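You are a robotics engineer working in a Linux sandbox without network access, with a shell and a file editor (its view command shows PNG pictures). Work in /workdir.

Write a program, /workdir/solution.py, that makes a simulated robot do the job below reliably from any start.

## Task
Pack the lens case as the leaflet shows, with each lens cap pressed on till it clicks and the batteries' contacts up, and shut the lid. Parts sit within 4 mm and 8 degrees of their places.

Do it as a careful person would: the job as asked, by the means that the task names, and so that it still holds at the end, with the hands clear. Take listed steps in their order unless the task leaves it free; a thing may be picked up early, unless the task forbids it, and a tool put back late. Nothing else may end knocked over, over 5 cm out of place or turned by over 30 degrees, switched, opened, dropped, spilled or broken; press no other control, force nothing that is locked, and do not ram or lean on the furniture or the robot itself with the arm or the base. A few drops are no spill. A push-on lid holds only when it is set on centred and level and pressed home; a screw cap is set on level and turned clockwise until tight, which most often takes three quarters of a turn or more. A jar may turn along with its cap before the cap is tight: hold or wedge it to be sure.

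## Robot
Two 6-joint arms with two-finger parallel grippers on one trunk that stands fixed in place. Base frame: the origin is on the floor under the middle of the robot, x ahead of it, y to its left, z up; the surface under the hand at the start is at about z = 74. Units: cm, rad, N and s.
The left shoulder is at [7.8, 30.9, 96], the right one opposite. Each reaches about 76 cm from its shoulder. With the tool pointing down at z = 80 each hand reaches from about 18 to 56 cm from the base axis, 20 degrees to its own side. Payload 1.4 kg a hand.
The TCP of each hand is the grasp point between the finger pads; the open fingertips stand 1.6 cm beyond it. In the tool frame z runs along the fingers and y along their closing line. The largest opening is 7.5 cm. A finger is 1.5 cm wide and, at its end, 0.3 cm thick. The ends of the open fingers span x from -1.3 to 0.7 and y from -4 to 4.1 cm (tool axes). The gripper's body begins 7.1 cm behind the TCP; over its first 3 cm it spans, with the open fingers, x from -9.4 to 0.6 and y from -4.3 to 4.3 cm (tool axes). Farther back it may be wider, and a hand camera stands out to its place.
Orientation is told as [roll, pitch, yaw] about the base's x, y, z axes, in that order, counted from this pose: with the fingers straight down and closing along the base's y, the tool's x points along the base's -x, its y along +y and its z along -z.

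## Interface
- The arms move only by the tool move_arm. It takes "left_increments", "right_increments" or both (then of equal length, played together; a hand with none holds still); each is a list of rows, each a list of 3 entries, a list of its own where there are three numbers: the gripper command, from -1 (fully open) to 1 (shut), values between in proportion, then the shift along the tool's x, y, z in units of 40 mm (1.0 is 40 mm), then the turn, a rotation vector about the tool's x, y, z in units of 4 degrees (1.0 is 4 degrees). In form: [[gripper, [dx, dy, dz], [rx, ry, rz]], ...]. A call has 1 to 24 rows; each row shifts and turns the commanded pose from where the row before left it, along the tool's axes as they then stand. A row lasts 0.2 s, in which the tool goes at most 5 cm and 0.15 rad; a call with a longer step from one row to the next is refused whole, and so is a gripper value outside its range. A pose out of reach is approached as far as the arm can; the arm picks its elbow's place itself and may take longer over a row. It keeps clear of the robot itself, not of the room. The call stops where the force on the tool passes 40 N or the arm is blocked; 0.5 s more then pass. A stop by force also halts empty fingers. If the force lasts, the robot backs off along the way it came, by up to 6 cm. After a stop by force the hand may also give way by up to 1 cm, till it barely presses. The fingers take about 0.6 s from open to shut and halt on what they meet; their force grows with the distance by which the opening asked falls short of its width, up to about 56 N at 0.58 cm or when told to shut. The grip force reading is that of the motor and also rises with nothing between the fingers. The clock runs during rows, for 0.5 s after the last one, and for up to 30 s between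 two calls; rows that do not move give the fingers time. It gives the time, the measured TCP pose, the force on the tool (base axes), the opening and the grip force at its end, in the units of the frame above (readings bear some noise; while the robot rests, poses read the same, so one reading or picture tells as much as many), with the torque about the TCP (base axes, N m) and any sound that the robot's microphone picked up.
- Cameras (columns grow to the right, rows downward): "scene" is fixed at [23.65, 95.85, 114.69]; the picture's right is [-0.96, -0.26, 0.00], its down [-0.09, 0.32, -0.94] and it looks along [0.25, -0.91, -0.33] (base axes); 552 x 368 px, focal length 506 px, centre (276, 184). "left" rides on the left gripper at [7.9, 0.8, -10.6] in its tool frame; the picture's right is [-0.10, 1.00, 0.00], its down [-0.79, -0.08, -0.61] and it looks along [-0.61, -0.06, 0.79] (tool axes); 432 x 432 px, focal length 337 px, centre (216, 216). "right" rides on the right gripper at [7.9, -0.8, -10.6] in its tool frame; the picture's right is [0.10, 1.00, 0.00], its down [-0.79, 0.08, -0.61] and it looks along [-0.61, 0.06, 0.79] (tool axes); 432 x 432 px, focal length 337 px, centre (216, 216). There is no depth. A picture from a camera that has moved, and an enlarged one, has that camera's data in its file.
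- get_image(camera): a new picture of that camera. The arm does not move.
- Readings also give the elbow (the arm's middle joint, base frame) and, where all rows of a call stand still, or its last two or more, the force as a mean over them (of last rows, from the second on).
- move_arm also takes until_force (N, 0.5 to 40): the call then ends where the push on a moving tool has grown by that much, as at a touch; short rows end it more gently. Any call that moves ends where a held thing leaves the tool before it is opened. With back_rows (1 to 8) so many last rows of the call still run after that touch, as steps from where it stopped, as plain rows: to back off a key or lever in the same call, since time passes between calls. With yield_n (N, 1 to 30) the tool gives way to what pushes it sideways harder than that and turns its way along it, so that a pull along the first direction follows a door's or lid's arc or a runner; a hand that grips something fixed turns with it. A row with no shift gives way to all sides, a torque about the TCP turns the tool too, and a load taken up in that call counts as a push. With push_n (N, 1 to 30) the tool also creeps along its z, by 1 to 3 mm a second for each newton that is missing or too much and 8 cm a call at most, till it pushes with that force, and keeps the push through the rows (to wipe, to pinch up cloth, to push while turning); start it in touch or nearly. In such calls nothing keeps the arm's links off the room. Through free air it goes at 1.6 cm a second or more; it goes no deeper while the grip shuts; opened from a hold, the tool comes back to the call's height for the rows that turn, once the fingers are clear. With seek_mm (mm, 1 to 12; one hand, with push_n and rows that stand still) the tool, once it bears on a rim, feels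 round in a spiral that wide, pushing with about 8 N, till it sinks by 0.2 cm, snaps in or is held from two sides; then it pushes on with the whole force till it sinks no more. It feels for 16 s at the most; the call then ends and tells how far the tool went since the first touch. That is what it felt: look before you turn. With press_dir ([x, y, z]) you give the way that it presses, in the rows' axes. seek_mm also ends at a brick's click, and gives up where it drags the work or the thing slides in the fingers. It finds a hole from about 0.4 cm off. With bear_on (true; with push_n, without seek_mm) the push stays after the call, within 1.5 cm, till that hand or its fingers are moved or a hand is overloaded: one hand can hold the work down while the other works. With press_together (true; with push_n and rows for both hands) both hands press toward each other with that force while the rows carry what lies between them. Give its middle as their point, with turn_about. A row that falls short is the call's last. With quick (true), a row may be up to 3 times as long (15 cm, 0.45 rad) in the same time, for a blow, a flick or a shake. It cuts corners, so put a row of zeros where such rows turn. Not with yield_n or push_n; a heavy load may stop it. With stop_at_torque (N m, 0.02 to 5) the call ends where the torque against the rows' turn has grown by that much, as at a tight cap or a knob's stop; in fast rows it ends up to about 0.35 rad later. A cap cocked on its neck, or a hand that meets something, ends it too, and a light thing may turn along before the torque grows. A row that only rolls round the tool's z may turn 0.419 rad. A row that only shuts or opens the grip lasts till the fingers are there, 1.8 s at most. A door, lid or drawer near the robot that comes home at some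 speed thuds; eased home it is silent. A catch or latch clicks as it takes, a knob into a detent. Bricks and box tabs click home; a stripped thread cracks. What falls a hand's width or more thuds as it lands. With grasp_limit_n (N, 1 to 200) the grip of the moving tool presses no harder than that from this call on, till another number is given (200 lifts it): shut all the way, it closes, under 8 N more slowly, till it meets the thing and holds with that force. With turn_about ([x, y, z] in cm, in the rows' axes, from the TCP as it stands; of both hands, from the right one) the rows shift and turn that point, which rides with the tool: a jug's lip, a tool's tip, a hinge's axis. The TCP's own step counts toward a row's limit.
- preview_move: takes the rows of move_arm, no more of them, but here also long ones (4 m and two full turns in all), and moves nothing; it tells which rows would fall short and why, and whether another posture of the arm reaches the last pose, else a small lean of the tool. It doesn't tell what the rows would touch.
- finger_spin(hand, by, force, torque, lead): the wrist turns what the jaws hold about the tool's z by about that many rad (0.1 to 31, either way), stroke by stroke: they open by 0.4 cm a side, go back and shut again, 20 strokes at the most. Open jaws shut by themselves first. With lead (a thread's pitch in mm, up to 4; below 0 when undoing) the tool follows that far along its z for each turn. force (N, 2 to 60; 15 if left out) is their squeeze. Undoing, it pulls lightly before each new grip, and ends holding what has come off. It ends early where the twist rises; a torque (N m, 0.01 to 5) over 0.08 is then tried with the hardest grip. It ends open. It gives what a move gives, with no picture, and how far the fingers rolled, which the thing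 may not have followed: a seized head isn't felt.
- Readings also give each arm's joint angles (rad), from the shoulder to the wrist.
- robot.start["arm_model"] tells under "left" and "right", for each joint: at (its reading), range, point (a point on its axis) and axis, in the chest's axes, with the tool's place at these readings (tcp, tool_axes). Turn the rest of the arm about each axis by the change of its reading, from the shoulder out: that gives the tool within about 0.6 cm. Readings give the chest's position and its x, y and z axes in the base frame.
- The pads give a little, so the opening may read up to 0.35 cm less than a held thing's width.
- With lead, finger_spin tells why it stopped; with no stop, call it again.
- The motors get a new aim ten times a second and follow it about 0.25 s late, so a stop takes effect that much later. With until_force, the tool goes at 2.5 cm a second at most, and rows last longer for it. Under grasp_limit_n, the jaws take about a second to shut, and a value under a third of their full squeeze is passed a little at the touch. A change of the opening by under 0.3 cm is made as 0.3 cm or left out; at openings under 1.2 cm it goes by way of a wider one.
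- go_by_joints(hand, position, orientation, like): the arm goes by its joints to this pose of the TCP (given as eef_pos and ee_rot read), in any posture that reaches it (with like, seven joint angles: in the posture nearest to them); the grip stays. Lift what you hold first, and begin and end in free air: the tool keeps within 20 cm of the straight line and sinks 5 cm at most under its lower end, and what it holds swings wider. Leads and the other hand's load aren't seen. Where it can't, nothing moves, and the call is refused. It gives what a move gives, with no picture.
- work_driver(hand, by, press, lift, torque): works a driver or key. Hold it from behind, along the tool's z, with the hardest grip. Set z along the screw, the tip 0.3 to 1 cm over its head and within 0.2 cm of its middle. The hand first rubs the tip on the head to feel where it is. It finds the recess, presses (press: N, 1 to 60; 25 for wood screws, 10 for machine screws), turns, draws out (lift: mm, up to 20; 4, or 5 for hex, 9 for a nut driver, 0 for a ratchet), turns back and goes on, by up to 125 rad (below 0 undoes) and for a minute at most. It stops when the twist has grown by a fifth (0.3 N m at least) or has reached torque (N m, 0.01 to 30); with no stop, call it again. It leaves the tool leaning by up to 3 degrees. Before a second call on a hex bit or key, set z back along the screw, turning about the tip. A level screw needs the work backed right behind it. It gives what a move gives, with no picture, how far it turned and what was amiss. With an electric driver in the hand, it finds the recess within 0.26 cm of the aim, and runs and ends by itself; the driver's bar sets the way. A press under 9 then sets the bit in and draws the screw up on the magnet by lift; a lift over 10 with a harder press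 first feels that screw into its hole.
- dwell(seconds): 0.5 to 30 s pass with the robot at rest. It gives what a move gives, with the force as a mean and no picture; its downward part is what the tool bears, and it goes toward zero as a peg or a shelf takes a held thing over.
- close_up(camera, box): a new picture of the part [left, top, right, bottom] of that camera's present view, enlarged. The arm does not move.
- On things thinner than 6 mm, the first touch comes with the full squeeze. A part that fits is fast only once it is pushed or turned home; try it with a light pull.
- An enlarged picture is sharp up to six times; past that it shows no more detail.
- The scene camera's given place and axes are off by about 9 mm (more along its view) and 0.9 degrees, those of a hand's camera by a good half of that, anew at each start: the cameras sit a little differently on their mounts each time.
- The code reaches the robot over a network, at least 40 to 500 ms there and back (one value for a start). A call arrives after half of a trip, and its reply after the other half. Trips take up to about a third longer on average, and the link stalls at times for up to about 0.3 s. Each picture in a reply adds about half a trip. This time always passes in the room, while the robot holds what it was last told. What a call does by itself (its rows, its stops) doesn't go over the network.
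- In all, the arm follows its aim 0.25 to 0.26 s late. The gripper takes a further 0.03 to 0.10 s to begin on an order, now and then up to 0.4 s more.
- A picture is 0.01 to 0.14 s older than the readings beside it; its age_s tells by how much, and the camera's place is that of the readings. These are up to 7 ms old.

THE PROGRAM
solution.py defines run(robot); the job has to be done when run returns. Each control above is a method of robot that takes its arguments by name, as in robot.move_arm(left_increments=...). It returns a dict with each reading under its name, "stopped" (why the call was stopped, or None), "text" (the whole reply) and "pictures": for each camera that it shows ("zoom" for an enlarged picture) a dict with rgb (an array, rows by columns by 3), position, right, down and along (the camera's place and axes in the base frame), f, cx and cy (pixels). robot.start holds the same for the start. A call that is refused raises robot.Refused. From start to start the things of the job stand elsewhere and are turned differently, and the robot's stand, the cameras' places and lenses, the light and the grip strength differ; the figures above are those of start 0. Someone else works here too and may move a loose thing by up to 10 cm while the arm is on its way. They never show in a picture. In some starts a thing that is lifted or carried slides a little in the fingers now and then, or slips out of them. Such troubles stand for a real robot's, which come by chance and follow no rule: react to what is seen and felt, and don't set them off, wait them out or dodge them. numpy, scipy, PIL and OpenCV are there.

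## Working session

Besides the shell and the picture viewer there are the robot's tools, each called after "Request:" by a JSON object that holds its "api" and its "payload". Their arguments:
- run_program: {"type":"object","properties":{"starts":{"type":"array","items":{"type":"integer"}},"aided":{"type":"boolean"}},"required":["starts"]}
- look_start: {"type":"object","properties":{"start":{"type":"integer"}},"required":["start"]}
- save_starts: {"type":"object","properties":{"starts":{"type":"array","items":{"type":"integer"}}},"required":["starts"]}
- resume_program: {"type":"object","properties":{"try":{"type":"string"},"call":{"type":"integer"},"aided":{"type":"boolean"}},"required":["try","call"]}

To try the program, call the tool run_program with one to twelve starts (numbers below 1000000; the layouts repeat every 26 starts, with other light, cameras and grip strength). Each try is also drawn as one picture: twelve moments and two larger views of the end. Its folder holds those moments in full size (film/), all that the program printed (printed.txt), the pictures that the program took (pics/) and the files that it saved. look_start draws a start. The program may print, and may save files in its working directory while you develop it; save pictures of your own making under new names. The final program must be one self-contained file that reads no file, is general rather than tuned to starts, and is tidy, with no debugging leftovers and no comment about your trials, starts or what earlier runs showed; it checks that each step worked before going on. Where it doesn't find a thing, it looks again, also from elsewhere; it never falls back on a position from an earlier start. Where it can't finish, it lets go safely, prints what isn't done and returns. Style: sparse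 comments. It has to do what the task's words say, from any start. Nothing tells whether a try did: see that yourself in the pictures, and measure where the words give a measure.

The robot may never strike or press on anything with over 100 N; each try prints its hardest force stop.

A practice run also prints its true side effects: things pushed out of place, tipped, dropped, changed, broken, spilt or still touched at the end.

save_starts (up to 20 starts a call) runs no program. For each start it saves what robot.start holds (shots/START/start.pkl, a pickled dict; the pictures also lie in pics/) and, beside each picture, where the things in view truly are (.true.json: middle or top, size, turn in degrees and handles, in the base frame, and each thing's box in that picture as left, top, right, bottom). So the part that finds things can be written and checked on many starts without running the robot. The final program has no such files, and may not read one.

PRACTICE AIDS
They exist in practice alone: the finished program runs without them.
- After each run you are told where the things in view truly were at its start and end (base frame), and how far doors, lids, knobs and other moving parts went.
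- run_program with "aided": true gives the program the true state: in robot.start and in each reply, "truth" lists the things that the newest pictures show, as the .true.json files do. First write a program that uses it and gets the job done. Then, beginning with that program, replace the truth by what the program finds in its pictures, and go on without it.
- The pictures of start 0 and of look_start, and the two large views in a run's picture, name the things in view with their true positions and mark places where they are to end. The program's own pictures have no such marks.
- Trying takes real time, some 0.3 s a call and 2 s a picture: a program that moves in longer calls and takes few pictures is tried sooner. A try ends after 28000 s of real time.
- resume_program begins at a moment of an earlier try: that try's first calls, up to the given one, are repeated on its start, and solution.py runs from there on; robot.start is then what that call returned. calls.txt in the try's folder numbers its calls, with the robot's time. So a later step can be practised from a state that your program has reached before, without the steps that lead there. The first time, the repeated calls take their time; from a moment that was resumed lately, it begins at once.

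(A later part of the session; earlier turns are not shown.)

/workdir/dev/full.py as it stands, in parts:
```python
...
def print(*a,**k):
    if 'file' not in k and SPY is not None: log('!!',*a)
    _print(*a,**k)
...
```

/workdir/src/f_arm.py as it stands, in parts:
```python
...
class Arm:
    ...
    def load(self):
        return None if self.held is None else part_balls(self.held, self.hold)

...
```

```bash
cd /workdir; ls runs; grep -n "" runs/034_start13/log.txt | sed -n '1,400p' | cut -c1-190 | awk -F'[][ ]' '{n=$2+0} n>=640' | head -120
```

```text
002_start1
004_start17
005_start0
006_start22
007_start21
008_start22
009_start0
009_start1
009_start10
009_start11
009_start2
009_start3
009_start4
009_start5
009_start6
009_start7
009_start8
009_start9
010_start21
011_start12
011_start13
011_start14
011_start15
011_start16
011_start17
011_start18
011_start19
011_start20
011_start21
011_start23
011_start24
012_start0
012_start23
013_start0
013_start23
014_start22
015_start12
015_start22
016_start22
017_start22
018_start22
019_start22
020_start12
020_start22
021_start22
022_start22
023_start0
023_start1
023_start22
023_start3
024_start3
025_start2
025_start22
025_start3
026_start3
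027_start3
028_start0
028_start1
028_start2
028_start4
028_start5
028_start6
029_start11
029_start12
029_start13
029_start14
029_start15
029_start7
029_start8
029_start9
031_start8
032_start20
033_start5
034_start13
034_start16
034_start17
034_start18
034_start19
034_start21
034_start22
034_start9
113:[668 1125s]   IN False h 3.75 [-0.7  0.5  1.5] TRUE [ 34.4  -17.44   1.1 ] yaw 0 tilt [42]
114:[670 1132s] STOP stopped in row 3 (right hand): the force on the tool passed its limit at 42 N (the readings are from after the stop); the commande
115:[672 1133s]   hold s0.93 n38 w5.38 shift [-0.33 -0.   -0.45] turn [-0.06 -2.08  0.  ]
116:[700 1159s]   hold s0.85 n33 w5.38 shift [-0.23 -0.02 -0.48] turn [-0.07 -3.66  0.  ]
117:[700 1159s]   sight missed False elbow 1.95 est [33.02 -9.79  1.99] TRUE [33.2  -9.77 -1.2 ] yaw 0 tilt [54]
118:[741 1224s]   IN False h 5.54 [ 0.4 -0.3  0.2] TRUE [ 34.17 -17.72   2.4 ] yaw 0 tilt [51]
119:[742 1229s] STOP stopped in row 23 (right hand): the arm was blocked; the commanded pose is now the measured one
120:[744 1230s]   hold s0.90 n38 w5.37 shift [-0.55  0.01  0.12] turn [0.14 1.3  0.  ]
121:[744 1230s] !! the red cap does not go in
122:[744 1230s] RECOVER
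123:[748 1235s]   hold s0.95 n41 w5.37 shift [-0.57  0.02  0.16] turn [-0.04  1.12  0.  ]
124:[751 1244s]   hold s0.83 n34 w5.37 shift [-0.46 -0.02  0.25] turn [-0.01 -1.72  0.  ]
125:[758 1255s]   refit red cap m0.94 s0.98 moved [-0.09 -0.12 -0.07]
126:[758 1255s] MOVE red cap right tilt 8 cost 2.4 from [ 35.14 -36.68] err 0.14 SEAT
127:[761 1260s]   refit red cap m0.96 s0.98 moved [ 0.1  -0.03 -0.12]
128:[766 1268s]   hold s1.00 n44 w5.37 shift [ 0.04 -0.01 -0.  ] turn [-0.64 -0.65  0.09]
129:[770 1277s]   hold s0.98 n42 w5.37 shift [ 0.06 -0.01 -0.02] turn [-0.49 -0.39  0.07]
130:[770 1277s]   sight missed False elbow 0.54 est [0.25 0.26 3.36] TRUE [0.36 0.21 3.3 ] yaw 0 tilt [2]
131:[773 1280s]   hold s0.98 n43 w5.37 shift [ 0.06 -0.01 -0.02] turn [-0.54 -0.45  0.07]
132:[773 1280s]   sight missed False elbow 0.55 est [-0.15 -0.13  2.16] TRUE [-0.08 -0.14  2.1 ] yaw 0 tilt [0]
133:[785 1297s] TEXT heard: snap
134:[785 1297s]   IN True h -0.35 [-0.5 -0.5 15.9] TRUE [ 0.12 -0.16  0.  ] yaw 0 tilt [0]
135:[789 1303s]   seat 0.98 [0.32 0.16 0.4 ] TRUE [ 0.12 -0.16  0.  ] yaw 0 tilt [0]
136:[789 1303s] MOVE orange filter left tilt 0 cost 1.3 from [42.63 25.95] err 0.34 SEAT
137:[794 1316s]   refit rack m0.67 s0.93 moved [-0.15 -0.24  0.12]
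138:[801 1326s]   hold s1.00 n53 w0.73 shift [-0.08 -0.02  0.04] turn [-0.29  0.19 -0.13]
139:[804 1331s]   hold s0.98 n52 w0.73 shift [-0.06 -0.03  0.02] turn [-0.27  0.12  0.11]
140:[804 1331s]   sight missed False elbow 1.48 est [0.12 0.27 6.62] TRUE [0.09 0.18 6.6 ] yaw 0 tilt [1]
141:[808 1335s]   hold s1.00 n53 w0.73 shift [-0.06 -0.03  0.02] turn [-0.24  0.11  0.13]
142:[808 1335s]   sight missed False elbow 1.56 est [-0.08 -0.09  3.82] TRUE [-0.04 -0.11  3.8 ] yaw 1 tilt [1]
143:[812 1344s]   IN True h -0.06 [0.5 0.6 3.8] TRUE [ 0.07 -0.02  0.  ] yaw 1 tilt [1]
144:[816 1348s]   seat 1.00 [-0.08 -0.08  0.3 ] TRUE [ 0.07 -0.02  0.  ] yaw 1 tilt [0]
145:[816 1348s] MOVE blue filter left tilt 0 cost 1.3 from [44.03 33.96] err 0.03 SEAT
146:[819 1354s]   refit rack m0.85 s0.95 moved [0.03 0.22 0.12]
147:[824 1362s]   hold s0.90 n46 w0.73 shift [-0.05 -0.03  0.01] turn [ 0.19  0.47 -0.18]
148:[827 1368s]   hold s0.98 n50 w0.73 shift [-0.05 -0.03  0.  ] turn [ 0.07  0.42 -0.06]
149:[827 1368s]   sight missed False elbow 1.34 est [-0.06  0.32  7.13] TRUE [-0.07  0.28  7.1 ] yaw 0 tilt [1]
150:[830 1371s]   hold s1.00 n51 w0.73 shift [-0.05 -0.03 -0.  ] turn [0.01 0.5  0.05]
151:[830 1371s]   sight missed False elbow 1.40 est [-0.02  0.05  4.04] TRUE [-0.01 -0.03  4.  ] yaw 0 tilt [1]
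152:[833 1379s]   IN True h -0.07 [1.1 0.5 3.3] TRUE [ 0.08 -0.14  0.  ] yaw 0 tilt [1]
153:[837 1383s]   seat 1.00 [ 0.   -0.08  0.  ] TRUE [ 0.18 -0.15  0.  ] yaw 0 tilt [0]
154:[837 1383s] MOVE grey filter left tilt 0 cost 1.3 from [43.28 30.05] err 0.33 SEAT
155:[840 1390s]   refit rack m0.87 s0.92 moved [ 0.08 -0.01  0.12]
156:[847 1400s]   hold s0.96 n49 w0.75 shift [ 0.   -0.03 -0.03] turn [ 0.24  0.58 -0.28]
157:[850 1406s]   hold s1.00 n52 w0.75 shift [ 0.   -0.02 -0.03] turn [ 0.27  0.58 -0.11]
158:[850 1406s]   sight missed False elbow 1.16 est [-0.23  0.32  6.89] TRUE [-0.25  0.28  6.8 ] yaw 1 tilt [1]
159:[853 1409s]   hold s1.00 n52 w0.75 shift [-0.04 -0.03  0.05] turn [ 0.21  0.7  -0.05]
160:[853 1409s]   sight missed False elbow 1.22 est [-0.11  0.03  4.15] TRUE [-0.09 -0.04  4.2 ] yaw 0 tilt [1]
161:[856 1417s]   IN True h -0.06 [ 1.8 -0.2  3.7] TRUE [ 0.11 -0.06  0.  ] yaw 0 tilt [1]
162:[860 1421s]   seat 1.00 [ 0.   -0.16  0.2 ] TRUE [ 0.11 -0.06  0.  ] yaw 0 tilt [0]
163:[860 1421s] MOVE battery right tilt 0 cost 1.3 from [ 41.98 -27.57] err 6.24 SEAT
164:[864 1430s]   refit battery NONE
165:[864 1430s] !! the battery is not where it was
166:[864 1430s] RECOVER
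167:[912 1540s]   search False [('battery', 'none'), ('battery', 1.12)] leaflet True
168:[912 1540s] MOVE lid right 60 0.8 [ 13.   -17.6    1.57   0.     0.    -0.6    0.58  -1.57]
169:[922 1566s]   lid 61.1 [61.2]
170:[974 1703s]   search False [('battery', 'none'), ('battery', 1.12)] leaflet True
171:[974 1703s] MOVE lid right 108 0.8 [ 13.   -17.6    1.57   0.     0.    -0.6    0.58  -1.57]
172:[983 1721s]   lid 108.0 [108.0]
173:[1034 1872s]   search False [('battery', 'none'), ('battery', 1.12)] leaflet True
174:[1034 1872s] MOVE battery right tilt 0 cost 1.3 from [ 32.28 -24.41] err 1.12 SEAT
175:[1038 1882s]   refit battery m0.94 s0.97 moved [-1.15  0.33 -0.12]
176:[1038 1882s] !! the battery has moved
177:[1038 1882s] RECOVER
178:[1041 1886s] MOVE battery right tilt 8 cost 1.5 from [ 31.13 -24.08] err 0.1 SEAT
179:[1044 1889s]   refit battery m0.92 s1.00 moved [ 0.05 -0.03 -0.13]
180:[1049 1897s]   hold s1.00 n58 w3.74 shift [-0.   -0.02 -0.  ] turn [-0.17 -0.24  0.1 ]
181:[1052 1902s]   hold s1.00 n58 w3.74 shift [-0.04 -0.01  0.04] turn [-0.18 -0.12  0.3 ]
182:[1052 1902s]   sight missed False elbow 1.55 est [ 0.24 -0.13  6.81] TRUE [ 0.33 -0.12  6.9 ] yaw 0 tilt [90, 1]
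183:[1056 1906s]   hold s1.00 n58 w3.74 shift [-0.03 -0.01  0.02] turn [-0.15  0.    0.27]
184:[1056 1906s]   sight missed False elbow 1.60 est [-0.08  0.11  3.97] TRUE [-0.05  0.13  4.  ] yaw 0 tilt [90, 0]
185:[1059 1914s]   IN True h -0.08 [-1.2  0.   3.4] TRUE [0.04 0.02 0.  ] yaw 0 tilt [90, 0]
186:[1063 1918s]   seat 1.00 [-0.08  0.08  0.  ] TRUE [0.05 0.11 0.  ] yaw 0 tilt [90, 0]
187:[1063 1918s] !! the battery was not found
188:[1063 1918s] RECOVER
189:[1066 1922s] !! the battery was not found
190:[1066 1922s] RECOVER
191:[1067 1924s] !! the battery was not found
192:[1067 1924s] RECOVER
193:[1068 1925s] !! the battery was not found
194:[1068 1925s] !! Not finished: the battery was not found
195:[1068 1925s] END cpu 209
```

```bash
cd /workdir; sed -n '96,114p' runs/034_start13/log.txt | cut -c1-200; awk '$1>=590 && $1<=672' runs/034_start13/trace.txt | cut -c1-200 | head -90
```

```text
[395 737s]   sight missed False elbow 1.37 est [31.46  2.51  9.49] TRUE [31.49  2.67  9.4 ] yaw 0 tilt [2]
[435 801s] STOP stopped in row 2 (right hand): the force on the tool changed by as much as was asked; the commanded pose now lies on the row's lin
[435 801s]   IN False h 2.64 [0.6 0.2 0.3] TRUE [37.27 -7.39  2.2 ] yaw 0 tilt [8]
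[438 803s]   hold s1.00 n42 w5.38 shift [-0.18 -0.02  0.01] turn [-0.05  0.26  0.  ]
[466 828s]   hold s1.00 n40 w5.38 shift [-0.17 -0.03 -0.01] turn [-0.3  -0.25 -0.  ]
[466 828s]   sight missed False elbow 2.07 est [36.97 -9.22  2.33] TRUE [37.1  -8.98  1.7 ] yaw 0 tilt [10]
[508 895s] STOP stopped in row 2 (right hand): the force on the tool changed by as much as was asked; the commanded pose now lies on the row's lin
[514 902s]   IN False h -4.24 [-8.5 -3.4 23.3] TRUE [ 36.1  -15.61  -4.7 ] yaw 0 tilt [12]
[521 914s]   hold s0.83 n34 w5.38 shift [-0.33  0.   -0.49] turn [-0.2  -1.94 -0.  ]
[550 942s]   hold s0.62 n23 w5.38 shift [-0.26  0.02 -0.35] turn [-0.16 -4.64 -0.01]
[550 942s]   sight missed False elbow 1.74 est [33.89  0.43 -1.22] TRUE [34.06  0.39 -2.5 ] yaw 0 tilt [17]
[590 1019s] STOP stopped in row 2 (right hand): the force on the tool changed by as much as was asked; the commanded pose now lies on the row's lin
[596 1025s]   IN False h -3.20 [-2.8 -2.3 11.4] TRUE [ 34.39 -14.72  -4.7 ] yaw 0 tilt [27]
[598 1032s] STOP stopped in row 4 (right hand): the force on the tool passed its limit at 40 N (the readings are from after the stop); the commande
[600 1033s]   hold s0.85 n35 w5.38 shift [-0.32 -0.01 -0.5 ] turn [-0.39 -2.15 -0.01]
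[628 1060s]   hold s0.51 n20 w5.38 shift [-0.32 -0.01 -0.5 ] turn [-0.39 -2.15 -0.01]
[628 1060s]   sight missed False elbow 1.93 est [32.6  -6.    1.98] TRUE [32.8  -5.91 -0.5 ] yaw 0 tilt [44]
[668 1125s]   IN False h 3.75 [-0.7  0.5  1.5] TRUE [ 34.4  -17.44   1.1 ] yaw 0 tilt [42]
[670 1132s] STOP stopped in row 3 (right hand): the force on the tool passed its limit at 42 N (the readings are from after the stop); the commande
590 1018.8 right 3 at [ 28.27 -28.8   76.99] off [ -9.98 -36.68  -0.73] F [-0.5 -2.3  0.3] w 5.38 {'until_force': 0.5}
591 1020.0 right 24 at [ 28.32 -28.54  76.71] off [ -2.73 -11.18   1.19] F [-0.7 -2.9  0.1] w 5.38 {}
592 1020.8 right 24 at [ 28.3  -28.56  76.7 ] off [ -5.53 -22.65   2.64] F [-0.9 -3.1  2.9] w 5.38 {}
593 1021.9 right 24 at [ 28.2  -28.49  76.71] off [ -8.41 -34.04   4.1 ] F [-2.7 -0.8  2.1] w 5.38 {}
594 1022.8 right 5 at [ 28.02 -28.59  76.7 ] off [ -8.93 -35.57   4.26] F [-0.1  1.6  1.6] w 5.38 {}
595 1023.9 right 8 at [ 28.09 -28.56  76.64] off [ -7.62 -34.66   6.68] F [-1.5 -3.1  8. ] w 5.38 {}
596 1025.0 right 9 at [ 28.11 -28.57  76.62] off [ -6.07 -33.57   9.09] F [-2.8 -2.3 11.4] w 5.38 {}
597 1030.5 right 24 at [ 37.77 -34.45  80.06] off [  5.95 -25.91   8.35] F [-9.2  5.9 15. ] w 5.38 {}
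598 1031.9 right 24 at [ 39.21 -35.27  80.64] off [  9.86 -13.08   5.21] F [ 0.1 -0.3  0.5] w 5.38 {}
599 1033.4 right 4 at [ 39.1  -35.19  80.97] off [-0.12  0.08 -0.67] F [ 1.  -1.  -1.8] w 5.38 {}
601 1036.9 right 24 at [ 38.81 -26.54  80.83] off [ -0.26 -14.91  -0.21] F [-0.5 -0.3 -0.1] w 5.38 {}
602 1037.8 right 21 at [ 38.77 -26.54  80.85] off [ -0.37 -34.69  -0.61] F [ 0.6 -1.3 -1. ] w 5.38 {}
603 1038.9 right 24 at [ 38.67 -26.53  80.83] off [ -0.35 -23.78  -0.45] F [ 1.6 -1.7 -1.9] w 5.38 {}
604 1039.8 right 12 at [ 38.65 -26.49  80.89] off [ -0.49 -34.64  -0.57] F [ 2.4 -2.9 -0.6] w 5.38 {}
605 1040.8 right 24 at [ 38.52 -26.47  80.86] off [ -0.46 -23.73  -0.42] F [ 2.  -1.  -0.6] w 5.38 {}
606 1041.6 right 12 at [ 38.43 -26.52  80.99] off [ -0.71 -34.67  -0.47] F [-0.3 -1.3 -2. ] w 5.38 {}
607 1042.5 right 24 at [ 38.43 -26.51  80.98] off [ -0.49 -23.76  -0.33] F [ 0.6 -0.6 -1.8] w 5.38 {}
608 1043.4 right 12 at [ 38.31 -26.52  81.09] off [ -0.83 -34.67  -0.37] F [0.7 0.2 1.6] w 5.38 {}
609 1044.5 right 24 at [ 38.32 -26.48  81.1 ] off [ -0.56 -23.73  -0.24] F [ 0.6 -1.7 -0.6] w 5.38 {}
610 1045.4 right 12 at [ 38.27 -26.53  81.11] off [ -0.87 -34.68  -0.35] F [ 0.1 -1.1 -0.6] w 5.38 {}
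611 1046.3 right 24 at [ 38.07 -26.45  81.09] off [ -0.79 -23.7   -0.26] F [ 1.  -0.1 -1.5] w 5.38 {}
612 1047.2 right 12 at [ 37.92 -26.38  81.07] off [ -1.22 -34.53  -0.39] F [ 1.6 -1.5 -1.6] w 5.38 {}
613 1048.1 right 24 at [ 37.95 -26.49  81.08] off [ -0.8  -23.79  -0.26] F [ 0.9 -0.9 -1.9] w 5.38 {}
614 1049.0 right 12 at [ 37.83 -26.51  81.15] off [ -1.31 -34.66  -0.31] F [ 1.1 -0.6 -0.9] w 5.38 {}
615 1049.9 right 24 at [ 37.74 -26.48  81.23] off [ -0.99 -23.73  -0.13] F [-0.7  0.2 -0.2] w 5.38 {}
616 1050.7 right 12 at [ 37.74 -26.53  81.24] off [ -1.4  -34.68  -0.23] F [ 1.1 -2.3 -1.3] w 5.38 {}
617 1051.6 right 24 at [ 37.63 -26.53  81.21] off [ -1.07 -23.78  -0.18] F [ 0.7 -1.3 -1. ] w 5.38 {}
618 1052.7 right 12 at [ 37.41 -26.45  81.27] off [ -1.72 -34.6   -0.2 ] F [ 2.6 -3.1 -2.9] w 5.38 {}
619 1053.6 right 24 at [ 37.39 -26.45  81.28] off [ -1.2  -23.72  -0.13] F [-0.8 -0.3 -0.1] w 5.38 {}
620 1054.4 right 12 at [ 37.31 -26.51  81.3 ] off [ -1.82 -34.66  -0.17] F [ 0.7 -1.2 -1.1] w 5.38 {}
621 1055.3 right 24 at [ 37.3  -26.5   81.29] off [ -1.26 -23.75  -0.13] F [ 0.5 -0.3 -1.1] w 5.38 {}
622 1056.3 right 12 at [ 37.09 -26.5   81.36] off [ -2.04 -34.65  -0.11] F [ 0.2  0.4 -2.5] w 5.38 {}
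623 1057.2 right 24 at [ 37.09 -26.5   81.36] off [ -1.4  -23.76  -0.08] F [ 0.8 -0.3 -0.7] w 5.38 {}
624 1058.1 right 12 at [ 36.92 -26.44  81.41] off [ -2.21 -34.59  -0.06] F [-1.6 -0.5 -0.7] w 5.38 {}
625 1059.0 right 24 at [ 36.92 -26.51  81.39] off [ -1.51 -23.79  -0.06] F [ 0.5 -0.1  0.1] w 5.38 {}
626 1059.9 right 12 at [ 36.85 -26.49  81.43] off [ -2.28 -34.64  -0.04] F [ 1.3 -0.9 -1.7] w 5.38 {}
629 1061.9 right 24 at [ 36.84 -26.49  81.44] off [-0.57 -7.13  0.06] F [ 0.5 -0.5 -1.1] w 5.38 {}
630 1067.4 right 24 at [ 34.52 -26.42  82.13] off [ -3.42 -14.2    0.8 ] F [ 0.7 -1.2 -0.6] w 5.38 {}
631 1072.9 right 24 at [ 31.27 -26.43  83.08] off [ -7.21 -21.36   1.79] F [ 1.2 -0.8 -1.3] w 5.38 {}
632 1074.5 right 24 at [ 30.55 -26.44  83.43] off [ -8.5  -28.51   2.2 ] F [-0.1 -0.8 -1.6] w 5.38 {}
633 1075.6 right 22 at [ 30.29 -26.52  83.57] off [ -9.24 -34.83   2.39] F [ 0.3 -0.9 -0.8] w 5.38 {}
634 1076.5 right 24 at [ 30.29 -26.52  83.57] off [ -6.   -22.59   1.55] F [ 0.3 -1.1 -1.4] w 5.38 {}
635 1077.4 right 14 at [ 30.12 -26.49  83.58] off [ -9.41 -34.81   2.4 ] F [ 1.  -1.1 -1.4] w 5.38 {}
636 1078.3 right 24 at [ 30.12 -26.49  83.57] off [ -6.11 -22.58   1.55] F [ 0.4 -0.1 -2. ] w 5.38 {}
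637 1079.2 right 14 at [ 30.07 -26.51  83.56] off [ -9.46 -34.83   2.38] F [ 0.  -0.6 -1.2] w 5.38 {}
638 1080.1 right 24 at [ 29.93 -26.48  83.53] off [ -6.28 -22.56   1.51] F [-0.6 -0.7 -1.1] w 5.38 {}
639 1081.0 right 14 at [ 29.92 -26.5   83.66] off [ -9.61 -34.82   2.48] F [ 1.  -0.5 -0.9] w 5.38 {}
640 1081.9 right 24 at [ 29.91 -26.5   83.66] off [ -6.25 -22.59   1.61] F [ 1.1 -0.4 -1.6] w 5.38 {}
641 1082.8 right 14 at [ 29.72 -26.49  83.63] off [ -9.81 -34.81   2.45] F [ 0.7 -0.9 -2.1] w 5.38 {}
642 1083.7 right 24 at [ 29.71 -26.48  83.64] off [ -6.38 -22.57   1.59] F [ 1.4 -0.8 -0.3] w 5.38 {}
643 1084.6 right 14 at [ 29.46 -26.41  83.8 ] off [-10.07 -34.73   2.62] F [ 0.5 -0.3 -0.2] w 5.38 {}
644 1085.5 right 24 at [ 29.46 -26.43  83.79] off [ -6.53 -22.55   1.69] F [-0.1 -1.1 -1. ] w 5.38 {}
645 1086.4 right 14 at [ 29.32 -26.39  83.78] off [-10.21 -34.71   2.6 ] F [ 2.3 -3.  -1.5] w 5.38 {}
646 1087.3 right 24 at [ 29.31 -26.38  83.77] off [ -6.64 -22.51   1.68] F [ 0.8 -1.4 -0.7] w 5.38 {}
647 1088.2 right 14 at [ 29.3  -26.48  83.78] off [-10.23 -34.8    2.6 ] F [ 0.8 -1.2 -1.2] w 5.38 {}
648 1089.1 right 24 at [ 29.3  -26.47  83.78] off [ -6.64 -22.56   1.69] F [ 0.9 -0.4 -0.8] w 5.38 {}
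649 1090.0 right 14 at [ 29.26 -26.46  83.81] off [-10.27 -34.78   2.63] F [ 0.3 -1.5 -1. ] w 5.38 {}
650 1091.0 right 24 at [ 29.26 -26.45  83.81] off [ -6.66 -22.55   1.7 ] F [ 0.2 -1.1 -0.9] w 5.38 {}
651 1091.8 right 14 at [ 28.97 -26.42  83.86] off [-10.55 -34.74   2.68] F [ 0.8 -1.3 -0.6] w 5.38 {}
652 1092.7 right 24 at [ 28.97 -26.42  83.86] off [ -6.85 -22.54   1.74] F [ 0.2 -0.8 -1.1] w 5.38 {}
653 1093.6 right 14 at [ 28.92 -26.41  83.9 ] off [-10.6  -34.73   2.72] F [ 0.2 -1.1 -1.1] w 5.38 {}
654 1094.5 right 24 at [ 28.92 -26.41  83.9 ] off [ -6.88 -22.53   1.76] F [ 0.9 -1.6 -1.1] w 5.38 {}
655 1095.4 right 14 at [ 28.81 -26.47  83.91] off [-10.71 -34.8    2.72] F [ 0.4 -1.4 -0.1] w 5.38 {}
656 1096.2 right 24 at [ 28.81 -26.47  83.91] off [ -6.95 -22.57   1.76] F [ 0.1 -0.3 -1.5] w 5.38 {}
657 1097.1 right 14 at [ 28.69 -26.41  83.94] off [-10.83 -34.74   2.76] F [ 1.3  0.2 -0.9] w 5.38 {}
658 1098.2 right 24 at [ 28.56 -26.42  84.  ] off [-1.55 -4.57  0.54] F [-1.1 -2.   0. ] w 5.38 {}
659 1099.3 right 24 at [ 28.47 -26.4   83.96] off [-3.06 -9.1   0.98] F [ 0.6 -1.4  0. ] w 5.38 {}
660 1100.4 right 24 at [ 28.38 -26.37  83.98] off [ -4.57 -13.63   1.49] F [ 0.  -0.8 -1.1] w 5.38 {}
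661 1101.5 right 24 at [ 28.27 -26.41  83.99] off [ -6.1  -18.23   1.98] F [ 0.2 -0.1 -1.2] w 5.38 {}
662 1102.6 right 24 at [ 28.16 -26.38  84.03] off [ -7.63 -22.75   2.51] F [-0.1 -1.2 -0.3] w 5.38 {}
663 1103.7 right 24 at [ 27.97 -26.38  84.06] off [ -9.24 -27.32   3.03] F [ 0.1 -0.7 -1. ] w 5.38 {}
664 1105.6 right 24 at [ 27.35 -26.26  84.41] off [-11.27 -31.76   3.86] F [-1.8  0.   0.9] w 5.38 {}
665 1109.3 right 16 at [ 25.56 -26.18  85.05] off [-13.93 -34.53   4.8 ] F [ 1.5 -0.6 -0.5] w 5.38 {}
666 1111.8 right 9 at [ 25.26 -28.84  86.32] off [-13.55 -36.88   3.06] F [ 0.4 -0.3 -0.5] w 5.38 {}
667 1124.5 right 3 at [ 25.54 -29.    83.3 ] off [-13.3  -37.06   0.05] F [ 0.  -0.4  0.6] w 5.38 {'push_n': 12, 'seek_mm': 4, 'press_dir': [-0.23009035412876414, 0.7007297505124712, 0.675304557724609
668 1125.4 right 3 at [ 25.54 -29.    83.3 ] off [-13.3  -37.06   0.95] F [-0.7  0.5  1.5] w 5.38 {'until_force': 0.5}
669 1130.9 right 24 at [ 34.14 -35.72  79.73] off [ -0.06 -30.35  -3.33] F [-8.3  6.1 11.5] w 5.38 {}
670 1132.0 right 24 at [ 34.35 -35.76  79.51] off [  5.01 -16.92  -3.89] F [ 0.4 -0.5 -2.6] w 5.38 {}
671 1133.3 right 5 at [ 34.08 -35.55  80.12] off [-0.3   0.21 -1.22] F [ 1.8 -1.2 -1.3] w 5.38 {}
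```

```bash
cd /workdir; sed -n '84,97p' runs/034_start13/log.txt | cut -c1-200; awk '$1>=352 && $1<=400' runs/034_start13/trace.txt | cut -c1-200 | head -50
```

```text
[334 654s]   sight missed False elbow 0.99 est [-0.12  0.07  3.36] TRUE [0.03 0.12 3.4 ] yaw 0 tilt [0]
[337 656s]   hold s1.00 n41 w4.58 shift [-0.12  0.    0.09] turn [-0.06  0.35 -0.01]
[337 656s]   sight missed False elbow 1.02 est [-0.14  0.05  2.15] TRUE [0.03 0.12 2.2 ] yaw 0 tilt [0]
[343 666s] TEXT heard: snap
[343 666s]   IN True h -0.31 [-2.  -1.2  9.8] TRUE [0.12 0.01 0.  ] yaw 0 tilt [0]
[347 671s]   seat 1.00 [0.48 0.   0.3 ] TRUE [0.12 0.01 0.  ] yaw 0 tilt [0]
[347 671s] MOVE red cap right tilt 0 cost 3.6 from [ 56.6  -21.53] err 0.18 SEAT
[351 685s]   refit red cap m0.94 s0.97 moved [-0.2   0.06  0.15]
[359 696s]   hold s1.00 n42 w5.38 shift [-0.17  0.   -0.  ] turn [ 0.06  0.52 -0.  ]
[366 708s]   hold s1.00 n41 w5.38 shift [-0.2  -0.01  0.05] turn [-0.16  0.79 -0.  ]
[366 708s]   sight missed False elbow 0.36 est [45.42  8.4  15.07] TRUE [45.18  8.58 14.6 ] yaw 0 tilt [7]
[395 737s]   hold s1.00 n40 w5.38 shift [-0.21  0.01  0.06] turn [-0.05  0.29  0.  ]
[395 737s]   sight missed False elbow 1.37 est [31.46  2.51  9.49] TRUE [31.49  2.67  9.4 ] yaw 0 tilt [2]
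[435 801s] STOP stopped in row 2 (right hand): the force on the tool changed by as much as was asked; the commanded pose now lies on the row's lin
352 687.3 right 7 at [ 56.57 -21.55  78.35] off [ 0.18 -0.09  0.6 ] F [ 6.7  1.6 -0.9] w 7.18 {}
353 688.4 right 2 at [ 56.38 -21.26  77.69] off [-0.02  0.2  -0.06] F [ 0.8 -1.4  0.1] w 7.18 {}
354 689.9 right 4 at [ 56.47 -21.34  76.13] off [0.07 0.12 0.13] F [-0.1  0.8  1.1] w 7.18 {}
355 690.8 right 1 at [ 56.23 -21.38  75.79] off [-0.19  0.05 -0.25] F [ 1.7 -0.2  0.3] w 7.18 {}
356 691.6 right 1 at [ 56.39 -21.46  75.91] off [-0.15  0.04 -0.29] F [-7.5 -0.7 -0.3] w 7.18 {}
357 693.9 right 6 at [ 56.56 -21.45  76.01] off [0.17 0.01 0.1 ] F [2.4 1.5 0.1] w 5.38 {}
358 696.0 right 7 at [ 56.44 -21.47  77.71] off [-0.13 -0.03 -0.81] F [-0.2  0.2 -1.1] w 5.38 {}
360 702.7 right 24 at [ 51.78 -36.45  94.25] off [ 0.94 -1.21 -1.65] F [-0.4 -0.9 -1.5] w 5.38 {}
361 704.4 right 24 at [ 50.97 -35.12  96.07] off [ 1.23 -4.12 -0.26] F [ 3.1 -0.1  1. ] w 5.38 {}
362 705.6 right 24 at [ 51.16 -35.26  96.84] off [  8.5  -28.33  -1.73] F [11.6 -1.5  4.2] w 5.38 {}
363 706.5 right 24 at [ 51.56 -34.96  96.68] off [ 12.04 -41.53  12.22] F [10.6 -2.4  3.9] w 5.38 {}
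364 708.0 right 4 at [ 51.91 -36.43  95.44] off [ 12.95 -44.84  12.1 ] F [-3.5  0.9 -2.3] w 5.38 {}
367 713.4 right 24 at [ 46.81 -21.76  90.79] off [ 1.03 -6.77  1.76] F [1.5 0.2 0.5] w 5.38 {}
368 714.3 right 24 at [ 46.78 -21.9   90.78] off [  7.35 -28.87   8.09] F [-4.1 -0.6 -0.4] w 5.38 {}
369 715.2 right 2 at [ 46.65 -21.84  90.76] off [  7.48 -29.71   8.33] F [3.  0.3 0.6] w 5.38 {}
370 716.2 right 24 at [ 46.51 -21.71  90.68] off [  5.47 -22.15   6.18] F [-1.8 -0.1 -0.4] w 5.38 {}
371 717.1 right 9 at [ 46.55 -21.91  90.73] off [  7.38 -29.79   8.31] F [ 4.1 -0.1  0.8] w 5.38 {}
372 718.0 right 24 at [ 46.53 -21.9   90.68] off [  5.52 -22.33   6.18] F [ 1.8  1.  -0.1] w 5.38 {}
373 718.8 right 9 at [ 46.44 -22.09  90.61] off [  7.28 -29.97   8.19] F [ 1.5  0.  -0.8] w 5.38 {}
374 719.7 right 24 at [ 46.39 -22.12  90.48] off [  5.4  -22.51   6.01] F [ 1.9 -0.6  1.2] w 5.38 {}
375 720.6 right 9 at [ 46.27 -22.12  90.45] off [  7.1  -30.     8.03] F [-3.8 -1.5 -1.7] w 5.38 {}
376 721.5 right 24 at [ 46.29 -22.15  90.48] off [  5.36 -22.53   6.05] F [ 2.7 -0.1  0.1] w 5.38 {}
377 722.4 right 9 at [ 46.12 -22.33  90.37] off [  6.96 -30.22   7.95] F [1.9 0.4 0.2] w 5.38 {}
378 723.2 right 24 at [ 46.12 -22.33  90.36] off [  5.06 -21.97   5.77] F [ 2.7 -0.3 -0.5] w 5.38 {}
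379 724.2 right 10 at [ 46.06 -22.47  90.37] off [  6.9  -30.36   7.96] F [1.8 0.2 0.2] w 5.38 {}
380 725.1 right 24 at [ 46.06 -22.53  90.39] off [  5.02 -22.14   5.81] F [ 0.8 -0.4 -0.7] w 5.38 {}
381 726.0 right 10 at [ 45.99 -22.62  90.32] off [  6.83 -30.51   7.91] F [2.7 0.2 0.6] w 5.38 {}
382 726.9 right 24 at [ 45.97 -22.62  90.33] off [  4.95 -22.19   5.76] F [-0.2 -0.7 -2. ] w 5.38 {}
383 727.8 right 10 at [ 45.91 -22.67  90.29] off [  6.75 -30.56   7.88] F [4.1 1.  0.2] w 5.38 {}
384 728.7 right 24 at [ 45.91 -22.66  90.27] off [  4.91 -22.22   5.71] F [1.7 0.6 0.4] w 5.38 {}
385 729.6 right 10 at [ 45.74 -22.87  90.19] off [  6.58 -30.77   7.79] F [2.2 0.7 0.3] w 5.38 {}
386 730.5 right 24 at [ 45.74 -22.87  90.2 ] off [  4.79 -22.38   5.67] F [2.4 0.2 0.3] w 5.38 {}
387 731.4 right 10 at [ 45.63 -22.92  90.1 ] off [  6.47 -30.82   7.7 ] F [ 2.3  0.6 -1.2] w 5.38 {}
388 732.3 right 24 at [ 45.58 -23.    90.12] off [  4.67 -22.49   5.62] F [ 2.1 -0.3 -0.3] w 5.38 {}
389 733.2 right 10 at [ 45.5  -23.1   89.98] off [  6.35 -31.     7.58] F [ 0.8  0.3 -0.7] w 5.38 {}
390 734.1 right 24 at [ 45.52 -23.09  89.97] off [  4.64 -22.54   5.5 ] F [ 1.4  0.5 -0.9] w 5.38 {}
391 735.0 right 10 at [ 45.35 -23.1   89.95] off [  6.2  -31.01   7.55] F [3.3 0.1 0.9] w 5.38 {}
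392 736.0 right 24 at [ 45.34 -23.12  89.94] off [  4.5  -22.56   5.48] F [ 1.9  0.7 -0.3] w 5.38 {}
393 737.0 right 10 at [ 45.13 -23.2   89.9 ] off [  5.98 -31.1    7.51] F [ 7.9  0.5 -0.1] w 5.38 {}
396 739.0 right 24 at [ 45.19 -23.34  89.93] off [ 1.35 -6.99  1.81] F [-1.1  0.6  0.4] w 5.38 {}
397 740.3 right 24 at [ 45.13 -23.34  89.82] off [  2.56 -13.83   3.48] F [ 1.6 -0.4  0.3] w 5.38 {}
398 745.8 right 24 at [ 41.94 -25.38  88.89] off [  0.68 -22.76   4.36] F [ 2.8  0.  -0.1] w 5.38 {}
399 748.0 right 24 at [ 40.82 -26.15  88.52] off [  0.85 -30.39   5.79] F [ 2.  -0.1  0.5] w 5.38 {}
400 749.1 right 14 at [ 40.51 -26.44  88.46] off [  1.23 -34.39   6.69] F [ 2.  -0.4  0.3] w 5.38 {}
```

```bash
cd /workdir; ls runs/034_start13 | head -20; grep -n "^36[0-4]\b" runs/034_start13/calls.txt | cut -c1-600; sed -n '358,366p' runs/034_start13/calls.txt | cut -c1-400
```

```text
calls.txt
dbg
film
film.png
log.txt
pics
printed.txt
solution.py
state1034.pkl
state1041.pkl
state1063.pkl
state1066.pkl
state1067.pkl
state1068.pkl
state112.pkl
state126.pkl
state135.pkl
state152.pkl
state161.pkl
state189.pkl
360:360 702.7 s move_arm
361:361 704.4 s move_arm
362:362 705.6 s move_arm
363:363 706.5 s move_arm
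364:364 708.0 s move_arm
358 696.0 s move_arm
359 696.1 s close_up
360 702.7 s move_arm
361 704.4 s move_arm
362 705.6 s move_arm
363 706.5 s move_arm
364 708.0 s move_arm
365 708.2 s get_image
366 708.5 s close_up
```

```bash
cd /workdir; cat > solution.py <<'EOF'
def run(robot):
    print(robot.start['text'])
    print({k:v for k,v in robot.start.items() if k not in ('text','pictures','arm_model','truth')})
EOF
```

```text
(no output)
```

Request:
{"api": "resume_program", "payload": {"try": "034_start13", "call": 361}}

```text
start 13: the program ran to its end; ended at 704 s after 0 calls; force stops 0; side effects: lens cap is still touched; picture: runs/035_start13/film.png
truly, at the start (base frame, cm): lens case middle [37.9, -1.2, 75.9], turned -77.0 degrees; red-ringed lens middle [29.1, 23.8, 76.4], turned -82.0 degrees; yellow-ringed lens middle [48.3, 41.9, 76.6], turned -88.0 degrees; green-ringed lens middle [40.1, 42.2, 76.7], turned 168.0 degrees; white-ringed lens middle [34.1, 33.1, 76.9], turned 91.0 degrees; orange filter middle [42.7, 25.8, 77.1], turned -100.0 degrees; blue filter middle [44.2, 34.1, 77.1], turned -100.0 degrees; grey filter middle [43.4, 29.9, 77.1], turned -100.0 degrees; camera battery middle [42.2, -27.4, 76.6], turned 55.0 degrees; camera battery middle [32.6, -24.4, 76.6], turned 66.0 degrees; red lens cap middle [56.7, -21.4, 74.7], turned -127.0 degrees; yellow lens cap middle [29.4, -40.4, 74.7], turned 49.0 degrees; green lens cap middle [25.4, -26.0, 74.7], turned 149.0 degrees; white lens cap middle [61.7, -1.8, 74.7], turned 107.0 degrees; filter rack middle [43.4, 29.9, 75.0], turned -100.0 degrees; lens case lid middle [53.4, 2.5, 85.5], turned to 108.0 degrees (shut 0.0, open 108.0)
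truly, at the end (base frame, cm): lens case middle [35.1, -3.5, 75.9], turned -84.0 degrees; red-ringed lens middle [39.5, 7.7, 77.2], turned -149.0 degrees; yellow-ringed lens middle [40.2, 0.4, 77.4], turned 169.0 degrees; green-ringed lens middle [41.0, -6.9, 77.5], turned 85.0 degrees; white-ringed lens middle [41.7, -14.1, 77.7], turned -11.0 degrees; orange filter middle [42.7, 25.8, 77.1], turned -100.0 degrees; blue filter middle [44.2, 34.1, 77.1], turned -100.0 degrees; grey filter middle [43.4, 29.9, 77.1], turned -100.0 degrees; camera battery middle [42.2, -27.4, 76.6], turned 55.0 degrees; camera battery middle [32.6, -24.4, 76.6], turned 66.0 degrees; red lens cap middle [51.6, -35.2, 94.8], turned -85.0 degrees; yellow lens cap middle [40.2, 0.4, 79.6], turned 180.0 degrees; green lens cap middle [41.0, -6.9, 79.9], turned 173.0 degrees; white lens cap middle [41.7, -14.1, 80.2], turned -139.0 degrees; lens case lid middle [50.9, -1.8, 85.5], turned to 108.0 degrees (shut 0.0, open 108.0); filter rack middle [43.4, 29.9, 75.0], turned -100.0 degrees
truly, parts that move: lens case lid turns from 0 (shut) to 108 (open) degrees: 108 at the start, 61.6 to 108 on the way, 108 at the end
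t: 704.4
left_eef_pos: [19.58, 42.81, 105.83]
left_ee_rot: [-0.009, -0.215, 0.749]
left_ft_force: [0.3, 0.7, 0.8]
left_ft_torque: [0.0, 0.0, -0.03]
left_gripper_width: 4.59
left_finger_force: 0.0
left_joint angles: [-0.763, -0.297, 0.0, 1.744, 1.48, 1.559, -0.014]
left_elbow: [1.9, 26.0, 121.2]
right_eef_pos: [51.38, -34.91, 96.33]
right_ee_rot: [0.082, -0.051, -1.094]
right_ft_force: [2.0, 0.0, 0.8]
right_ft_torque: [-0.01, -0.04, -0.04]
right_gripper_width: 5.38
right_finger_force: 46.5
right_joint angles: [-0.188, 0.84, 0.0, 0.696, 1.511, 1.56, 0.904]
right_elbow: [27.3, -34.0, 113.59]
right hand out of reach, approached as far as the arm can: row 5 (row 5: joint 4 at its end (1 is at the shoulder); short by 0.6 cm and 0.052 rad)
right joints allow a turn about the tool's z of: [1.047, 0.0]
chest position: [-0.01, -0.01, 96.0]
chest axes: [[1.0, 0.0, 0.0], [0.0, 1.0, 0.0], [0.0, 0.0, 1.0]]
{'stopped': None, 't': 704.4, 'left_eef_pos': [19.58, 42.81, 105.83], 'left_ee_rot': [-0.009, -0.215, 0.749], 'left_ft_force': [0.3, 0.7, 0.8], 'left_ft_torque': [0.0, 0.0, -0.03], 'left_gripper_width': 4.59, 'left_finger_force': 0.0, 'left_joint angles': [-0.763, -0.297, 0.0, 1.744, 1.48, 1.559, -0.014], 'left_elbow': [1.9, 26.0, 121.2], 'right_eef_pos': [51.38, -34.91, 96.33], 'right_ee_rot': [0.082, -0.051, -1.094], 'right_ft_force': [2.0, 0.0, 0.8], 'right_ft_torque': [-0.01, -0.04, -0.04], 'right_gripper_width': 5.38, 'right_finger_force': 46.5, 'right_joint angles': [-0.188, 0.84, 0.0, 0.696, 1.511, 1.56, 0.904], 'right_elbow': [27.3, -34.0, 113.59], 'right hand out of reach, approached as far as the arm can': 'row 5 (row 5: joint 4 at its end (1 is at the shoulder); short by 0.6 cm and 0.052 rad)', "right joints allow a turn about the tool's z of": [1.047, 0.0], 'chest position':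 [-0.01, -0.01, 96.0], 'chest axes': [[1.0, 0.0, 0.0], [0.0, 1.0, 0.0], [0.0, 0.0, 1.0]]}
```

```bash
cd /workdir; for r in runs/02[89]* runs/03[1-4]*; do [ -f $r/log.txt ] && grep -H "slipped\|left the\|thud" $r/log.txt | cut -c1-170 | head -5; done; python - <<'EOF'
import pickle
s=pickle.load(open('/workdir/shots/0/start.pkl','rb'))
print([ (j['range']) for j in s['arm_model']['left']['joints']] if 'joints' in s['arm_model']['left'] else s['arm_model']['left'])
EOF
```

```text
runs/028_start0/log.txt:[141 270s] TEXT stopped in row 6 (left hand): the held thing left the tool; the commanded pose is now the measured one
runs/028_start0/log.txt:[141 270s] STOP stopped in row 6 (left hand): the held thing left the tool; the commanded pose is now the measured one
runs/028_start0/log.txt:[141 270s] !! the green lens has slipped out
runs/028_start0/log.txt:[703 1220s] TEXT heard: thud
runs/028_start1/log.txt:[407 682s] TEXT heard: thud
runs/028_start1/log.txt:[407 682s] TEXT stopped in row 20 (right hand): the held thing left the tool; the commanded pose is now the measured one
runs/028_start1/log.txt:[407 682s] STOP stopped in row 20 (right hand): the held thing left the tool; the commanded pose is now the measured one
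runs/028_start1/log.txt:[407 682s] !! the green cap has slipped out
runs/028_start4/log.txt:[629 1101s] TEXT heard: thud
runs/028_start5/log.txt:[133 252s] TEXT stopped in row 1 (left hand): the held thing left the tool; the commanded pose is now the measured one
runs/028_start5/log.txt:[133 252s] STOP stopped in row 1 (left hand): the held thing left the tool; the commanded pose is now the measured one
runs/028_start5/log.txt:[481 862s] TEXT heard: thud
runs/029_start11/log.txt:[468 933s] TEXT heard: thud
runs/029_start12/log.txt:[472 870s] TEXT heard: thud
runs/029_start14/log.txt:[422 848s] TEXT heard: thud
runs/029_start15/log.txt:[512 850s] TEXT heard: thud
runs/029_start7/log.txt:[480 958s] TEXT heard: thud
runs/031_start8/log.txt:[269 602s] TEXT stopped in row 6 (right hand): the held thing left the tool; the commanded pose is now the measured one
runs/031_start8/log.txt:[269 602s] STOP stopped in row 6 (right hand): the held thing left the tool; the commanded pose is now the measured one
runs/031_start8/log.txt:[269 602s] !! the white lens has slipped out
runs/031_start8/log.txt:[926 1924s] TEXT heard: thud
runs/032_start20/log.txt:[1003 1502s] TEXT heard: thud
runs/033_start5/log.txt:[81 169s] !! the red lens has slipped out
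runs/033_start5/log.txt:[96 201s] !! the yellow lens has slipped out
runs/033_start5/log.txt:[113 237s] !! the green lens has slipped out
runs/033_start5/log.txt:[130 266s] !! the white lens has slipped out
runs/033_start5/log.txt:[148 299s] !! the red cap has slipped out
runs/034_start16/log.txt:[416 691s] TEXT heard: thud
runs/034_start17/log.txt:[534 934s] TEXT heard: thud
runs/034_start18/log.txt:[521 916s] TEXT heard: thud
runs/034_start19/log.txt:[473 818s] TEXT heard: thud
runs/034_start21/log.txt:[466 959s] TEXT stopped in row 5 (right hand): the held thing left the tool; the commanded pose is now the measured one
runs/034_start21/log.txt:[466 959s] STOP stopped in row 5 (right hand): the held thing left the tool; the commanded pose is now the measured one
runs/034_start21/log.txt:[466 959s] !! the battery has slipped out
runs/034_start22/log.txt:[509 979s] TEXT heard: thud
runs/034_start9/log.txt:[499 1056s] TEXT heard: thud
{'at': [-0.44419, 0.09599, 0.0, 1.64253, 1.39888, 1.57743, -0.44314], 'range': [[-2.58309, 3.01942], [-1.53589, 2.05949], [0.0, 0.0], [0.03491, 3.05433], [-1.53589, 1.53589], [0.03491, 3.10669], [-2.05949, 2.05949]], 'point': [[6.0, 30.0, -4.09], [7.81, 30.86, 0.0], [7.81, 30.86, 0.0], [10.09, 31.94, 26.28], [32.81, 42.76, 28.11], [36.4, 44.47, 20.72], [32.84, 42.8, 17.18]], 'axis': [[0.0, 0.0, -1.0], [-0.4298, 0.9029, 0.0], [0.0, 0.0, 0.0], [-0.4298, 0.9029, 0.0], [-0.4298, 0.9029, 0.0], [0.9029, 0.4298, 0.0044], [-0.0011, -0.0079, 1.0]], 'slides': [False, False, False, False, False, False, False], 'tcp': [28.45, 42.9, 4.07], 'tool_axes': [[-1.0, -0.0011, -0.0011], [-0.0011, 1.0, 0.0079], [0.0011, 0.0079, -1.0]]}
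```

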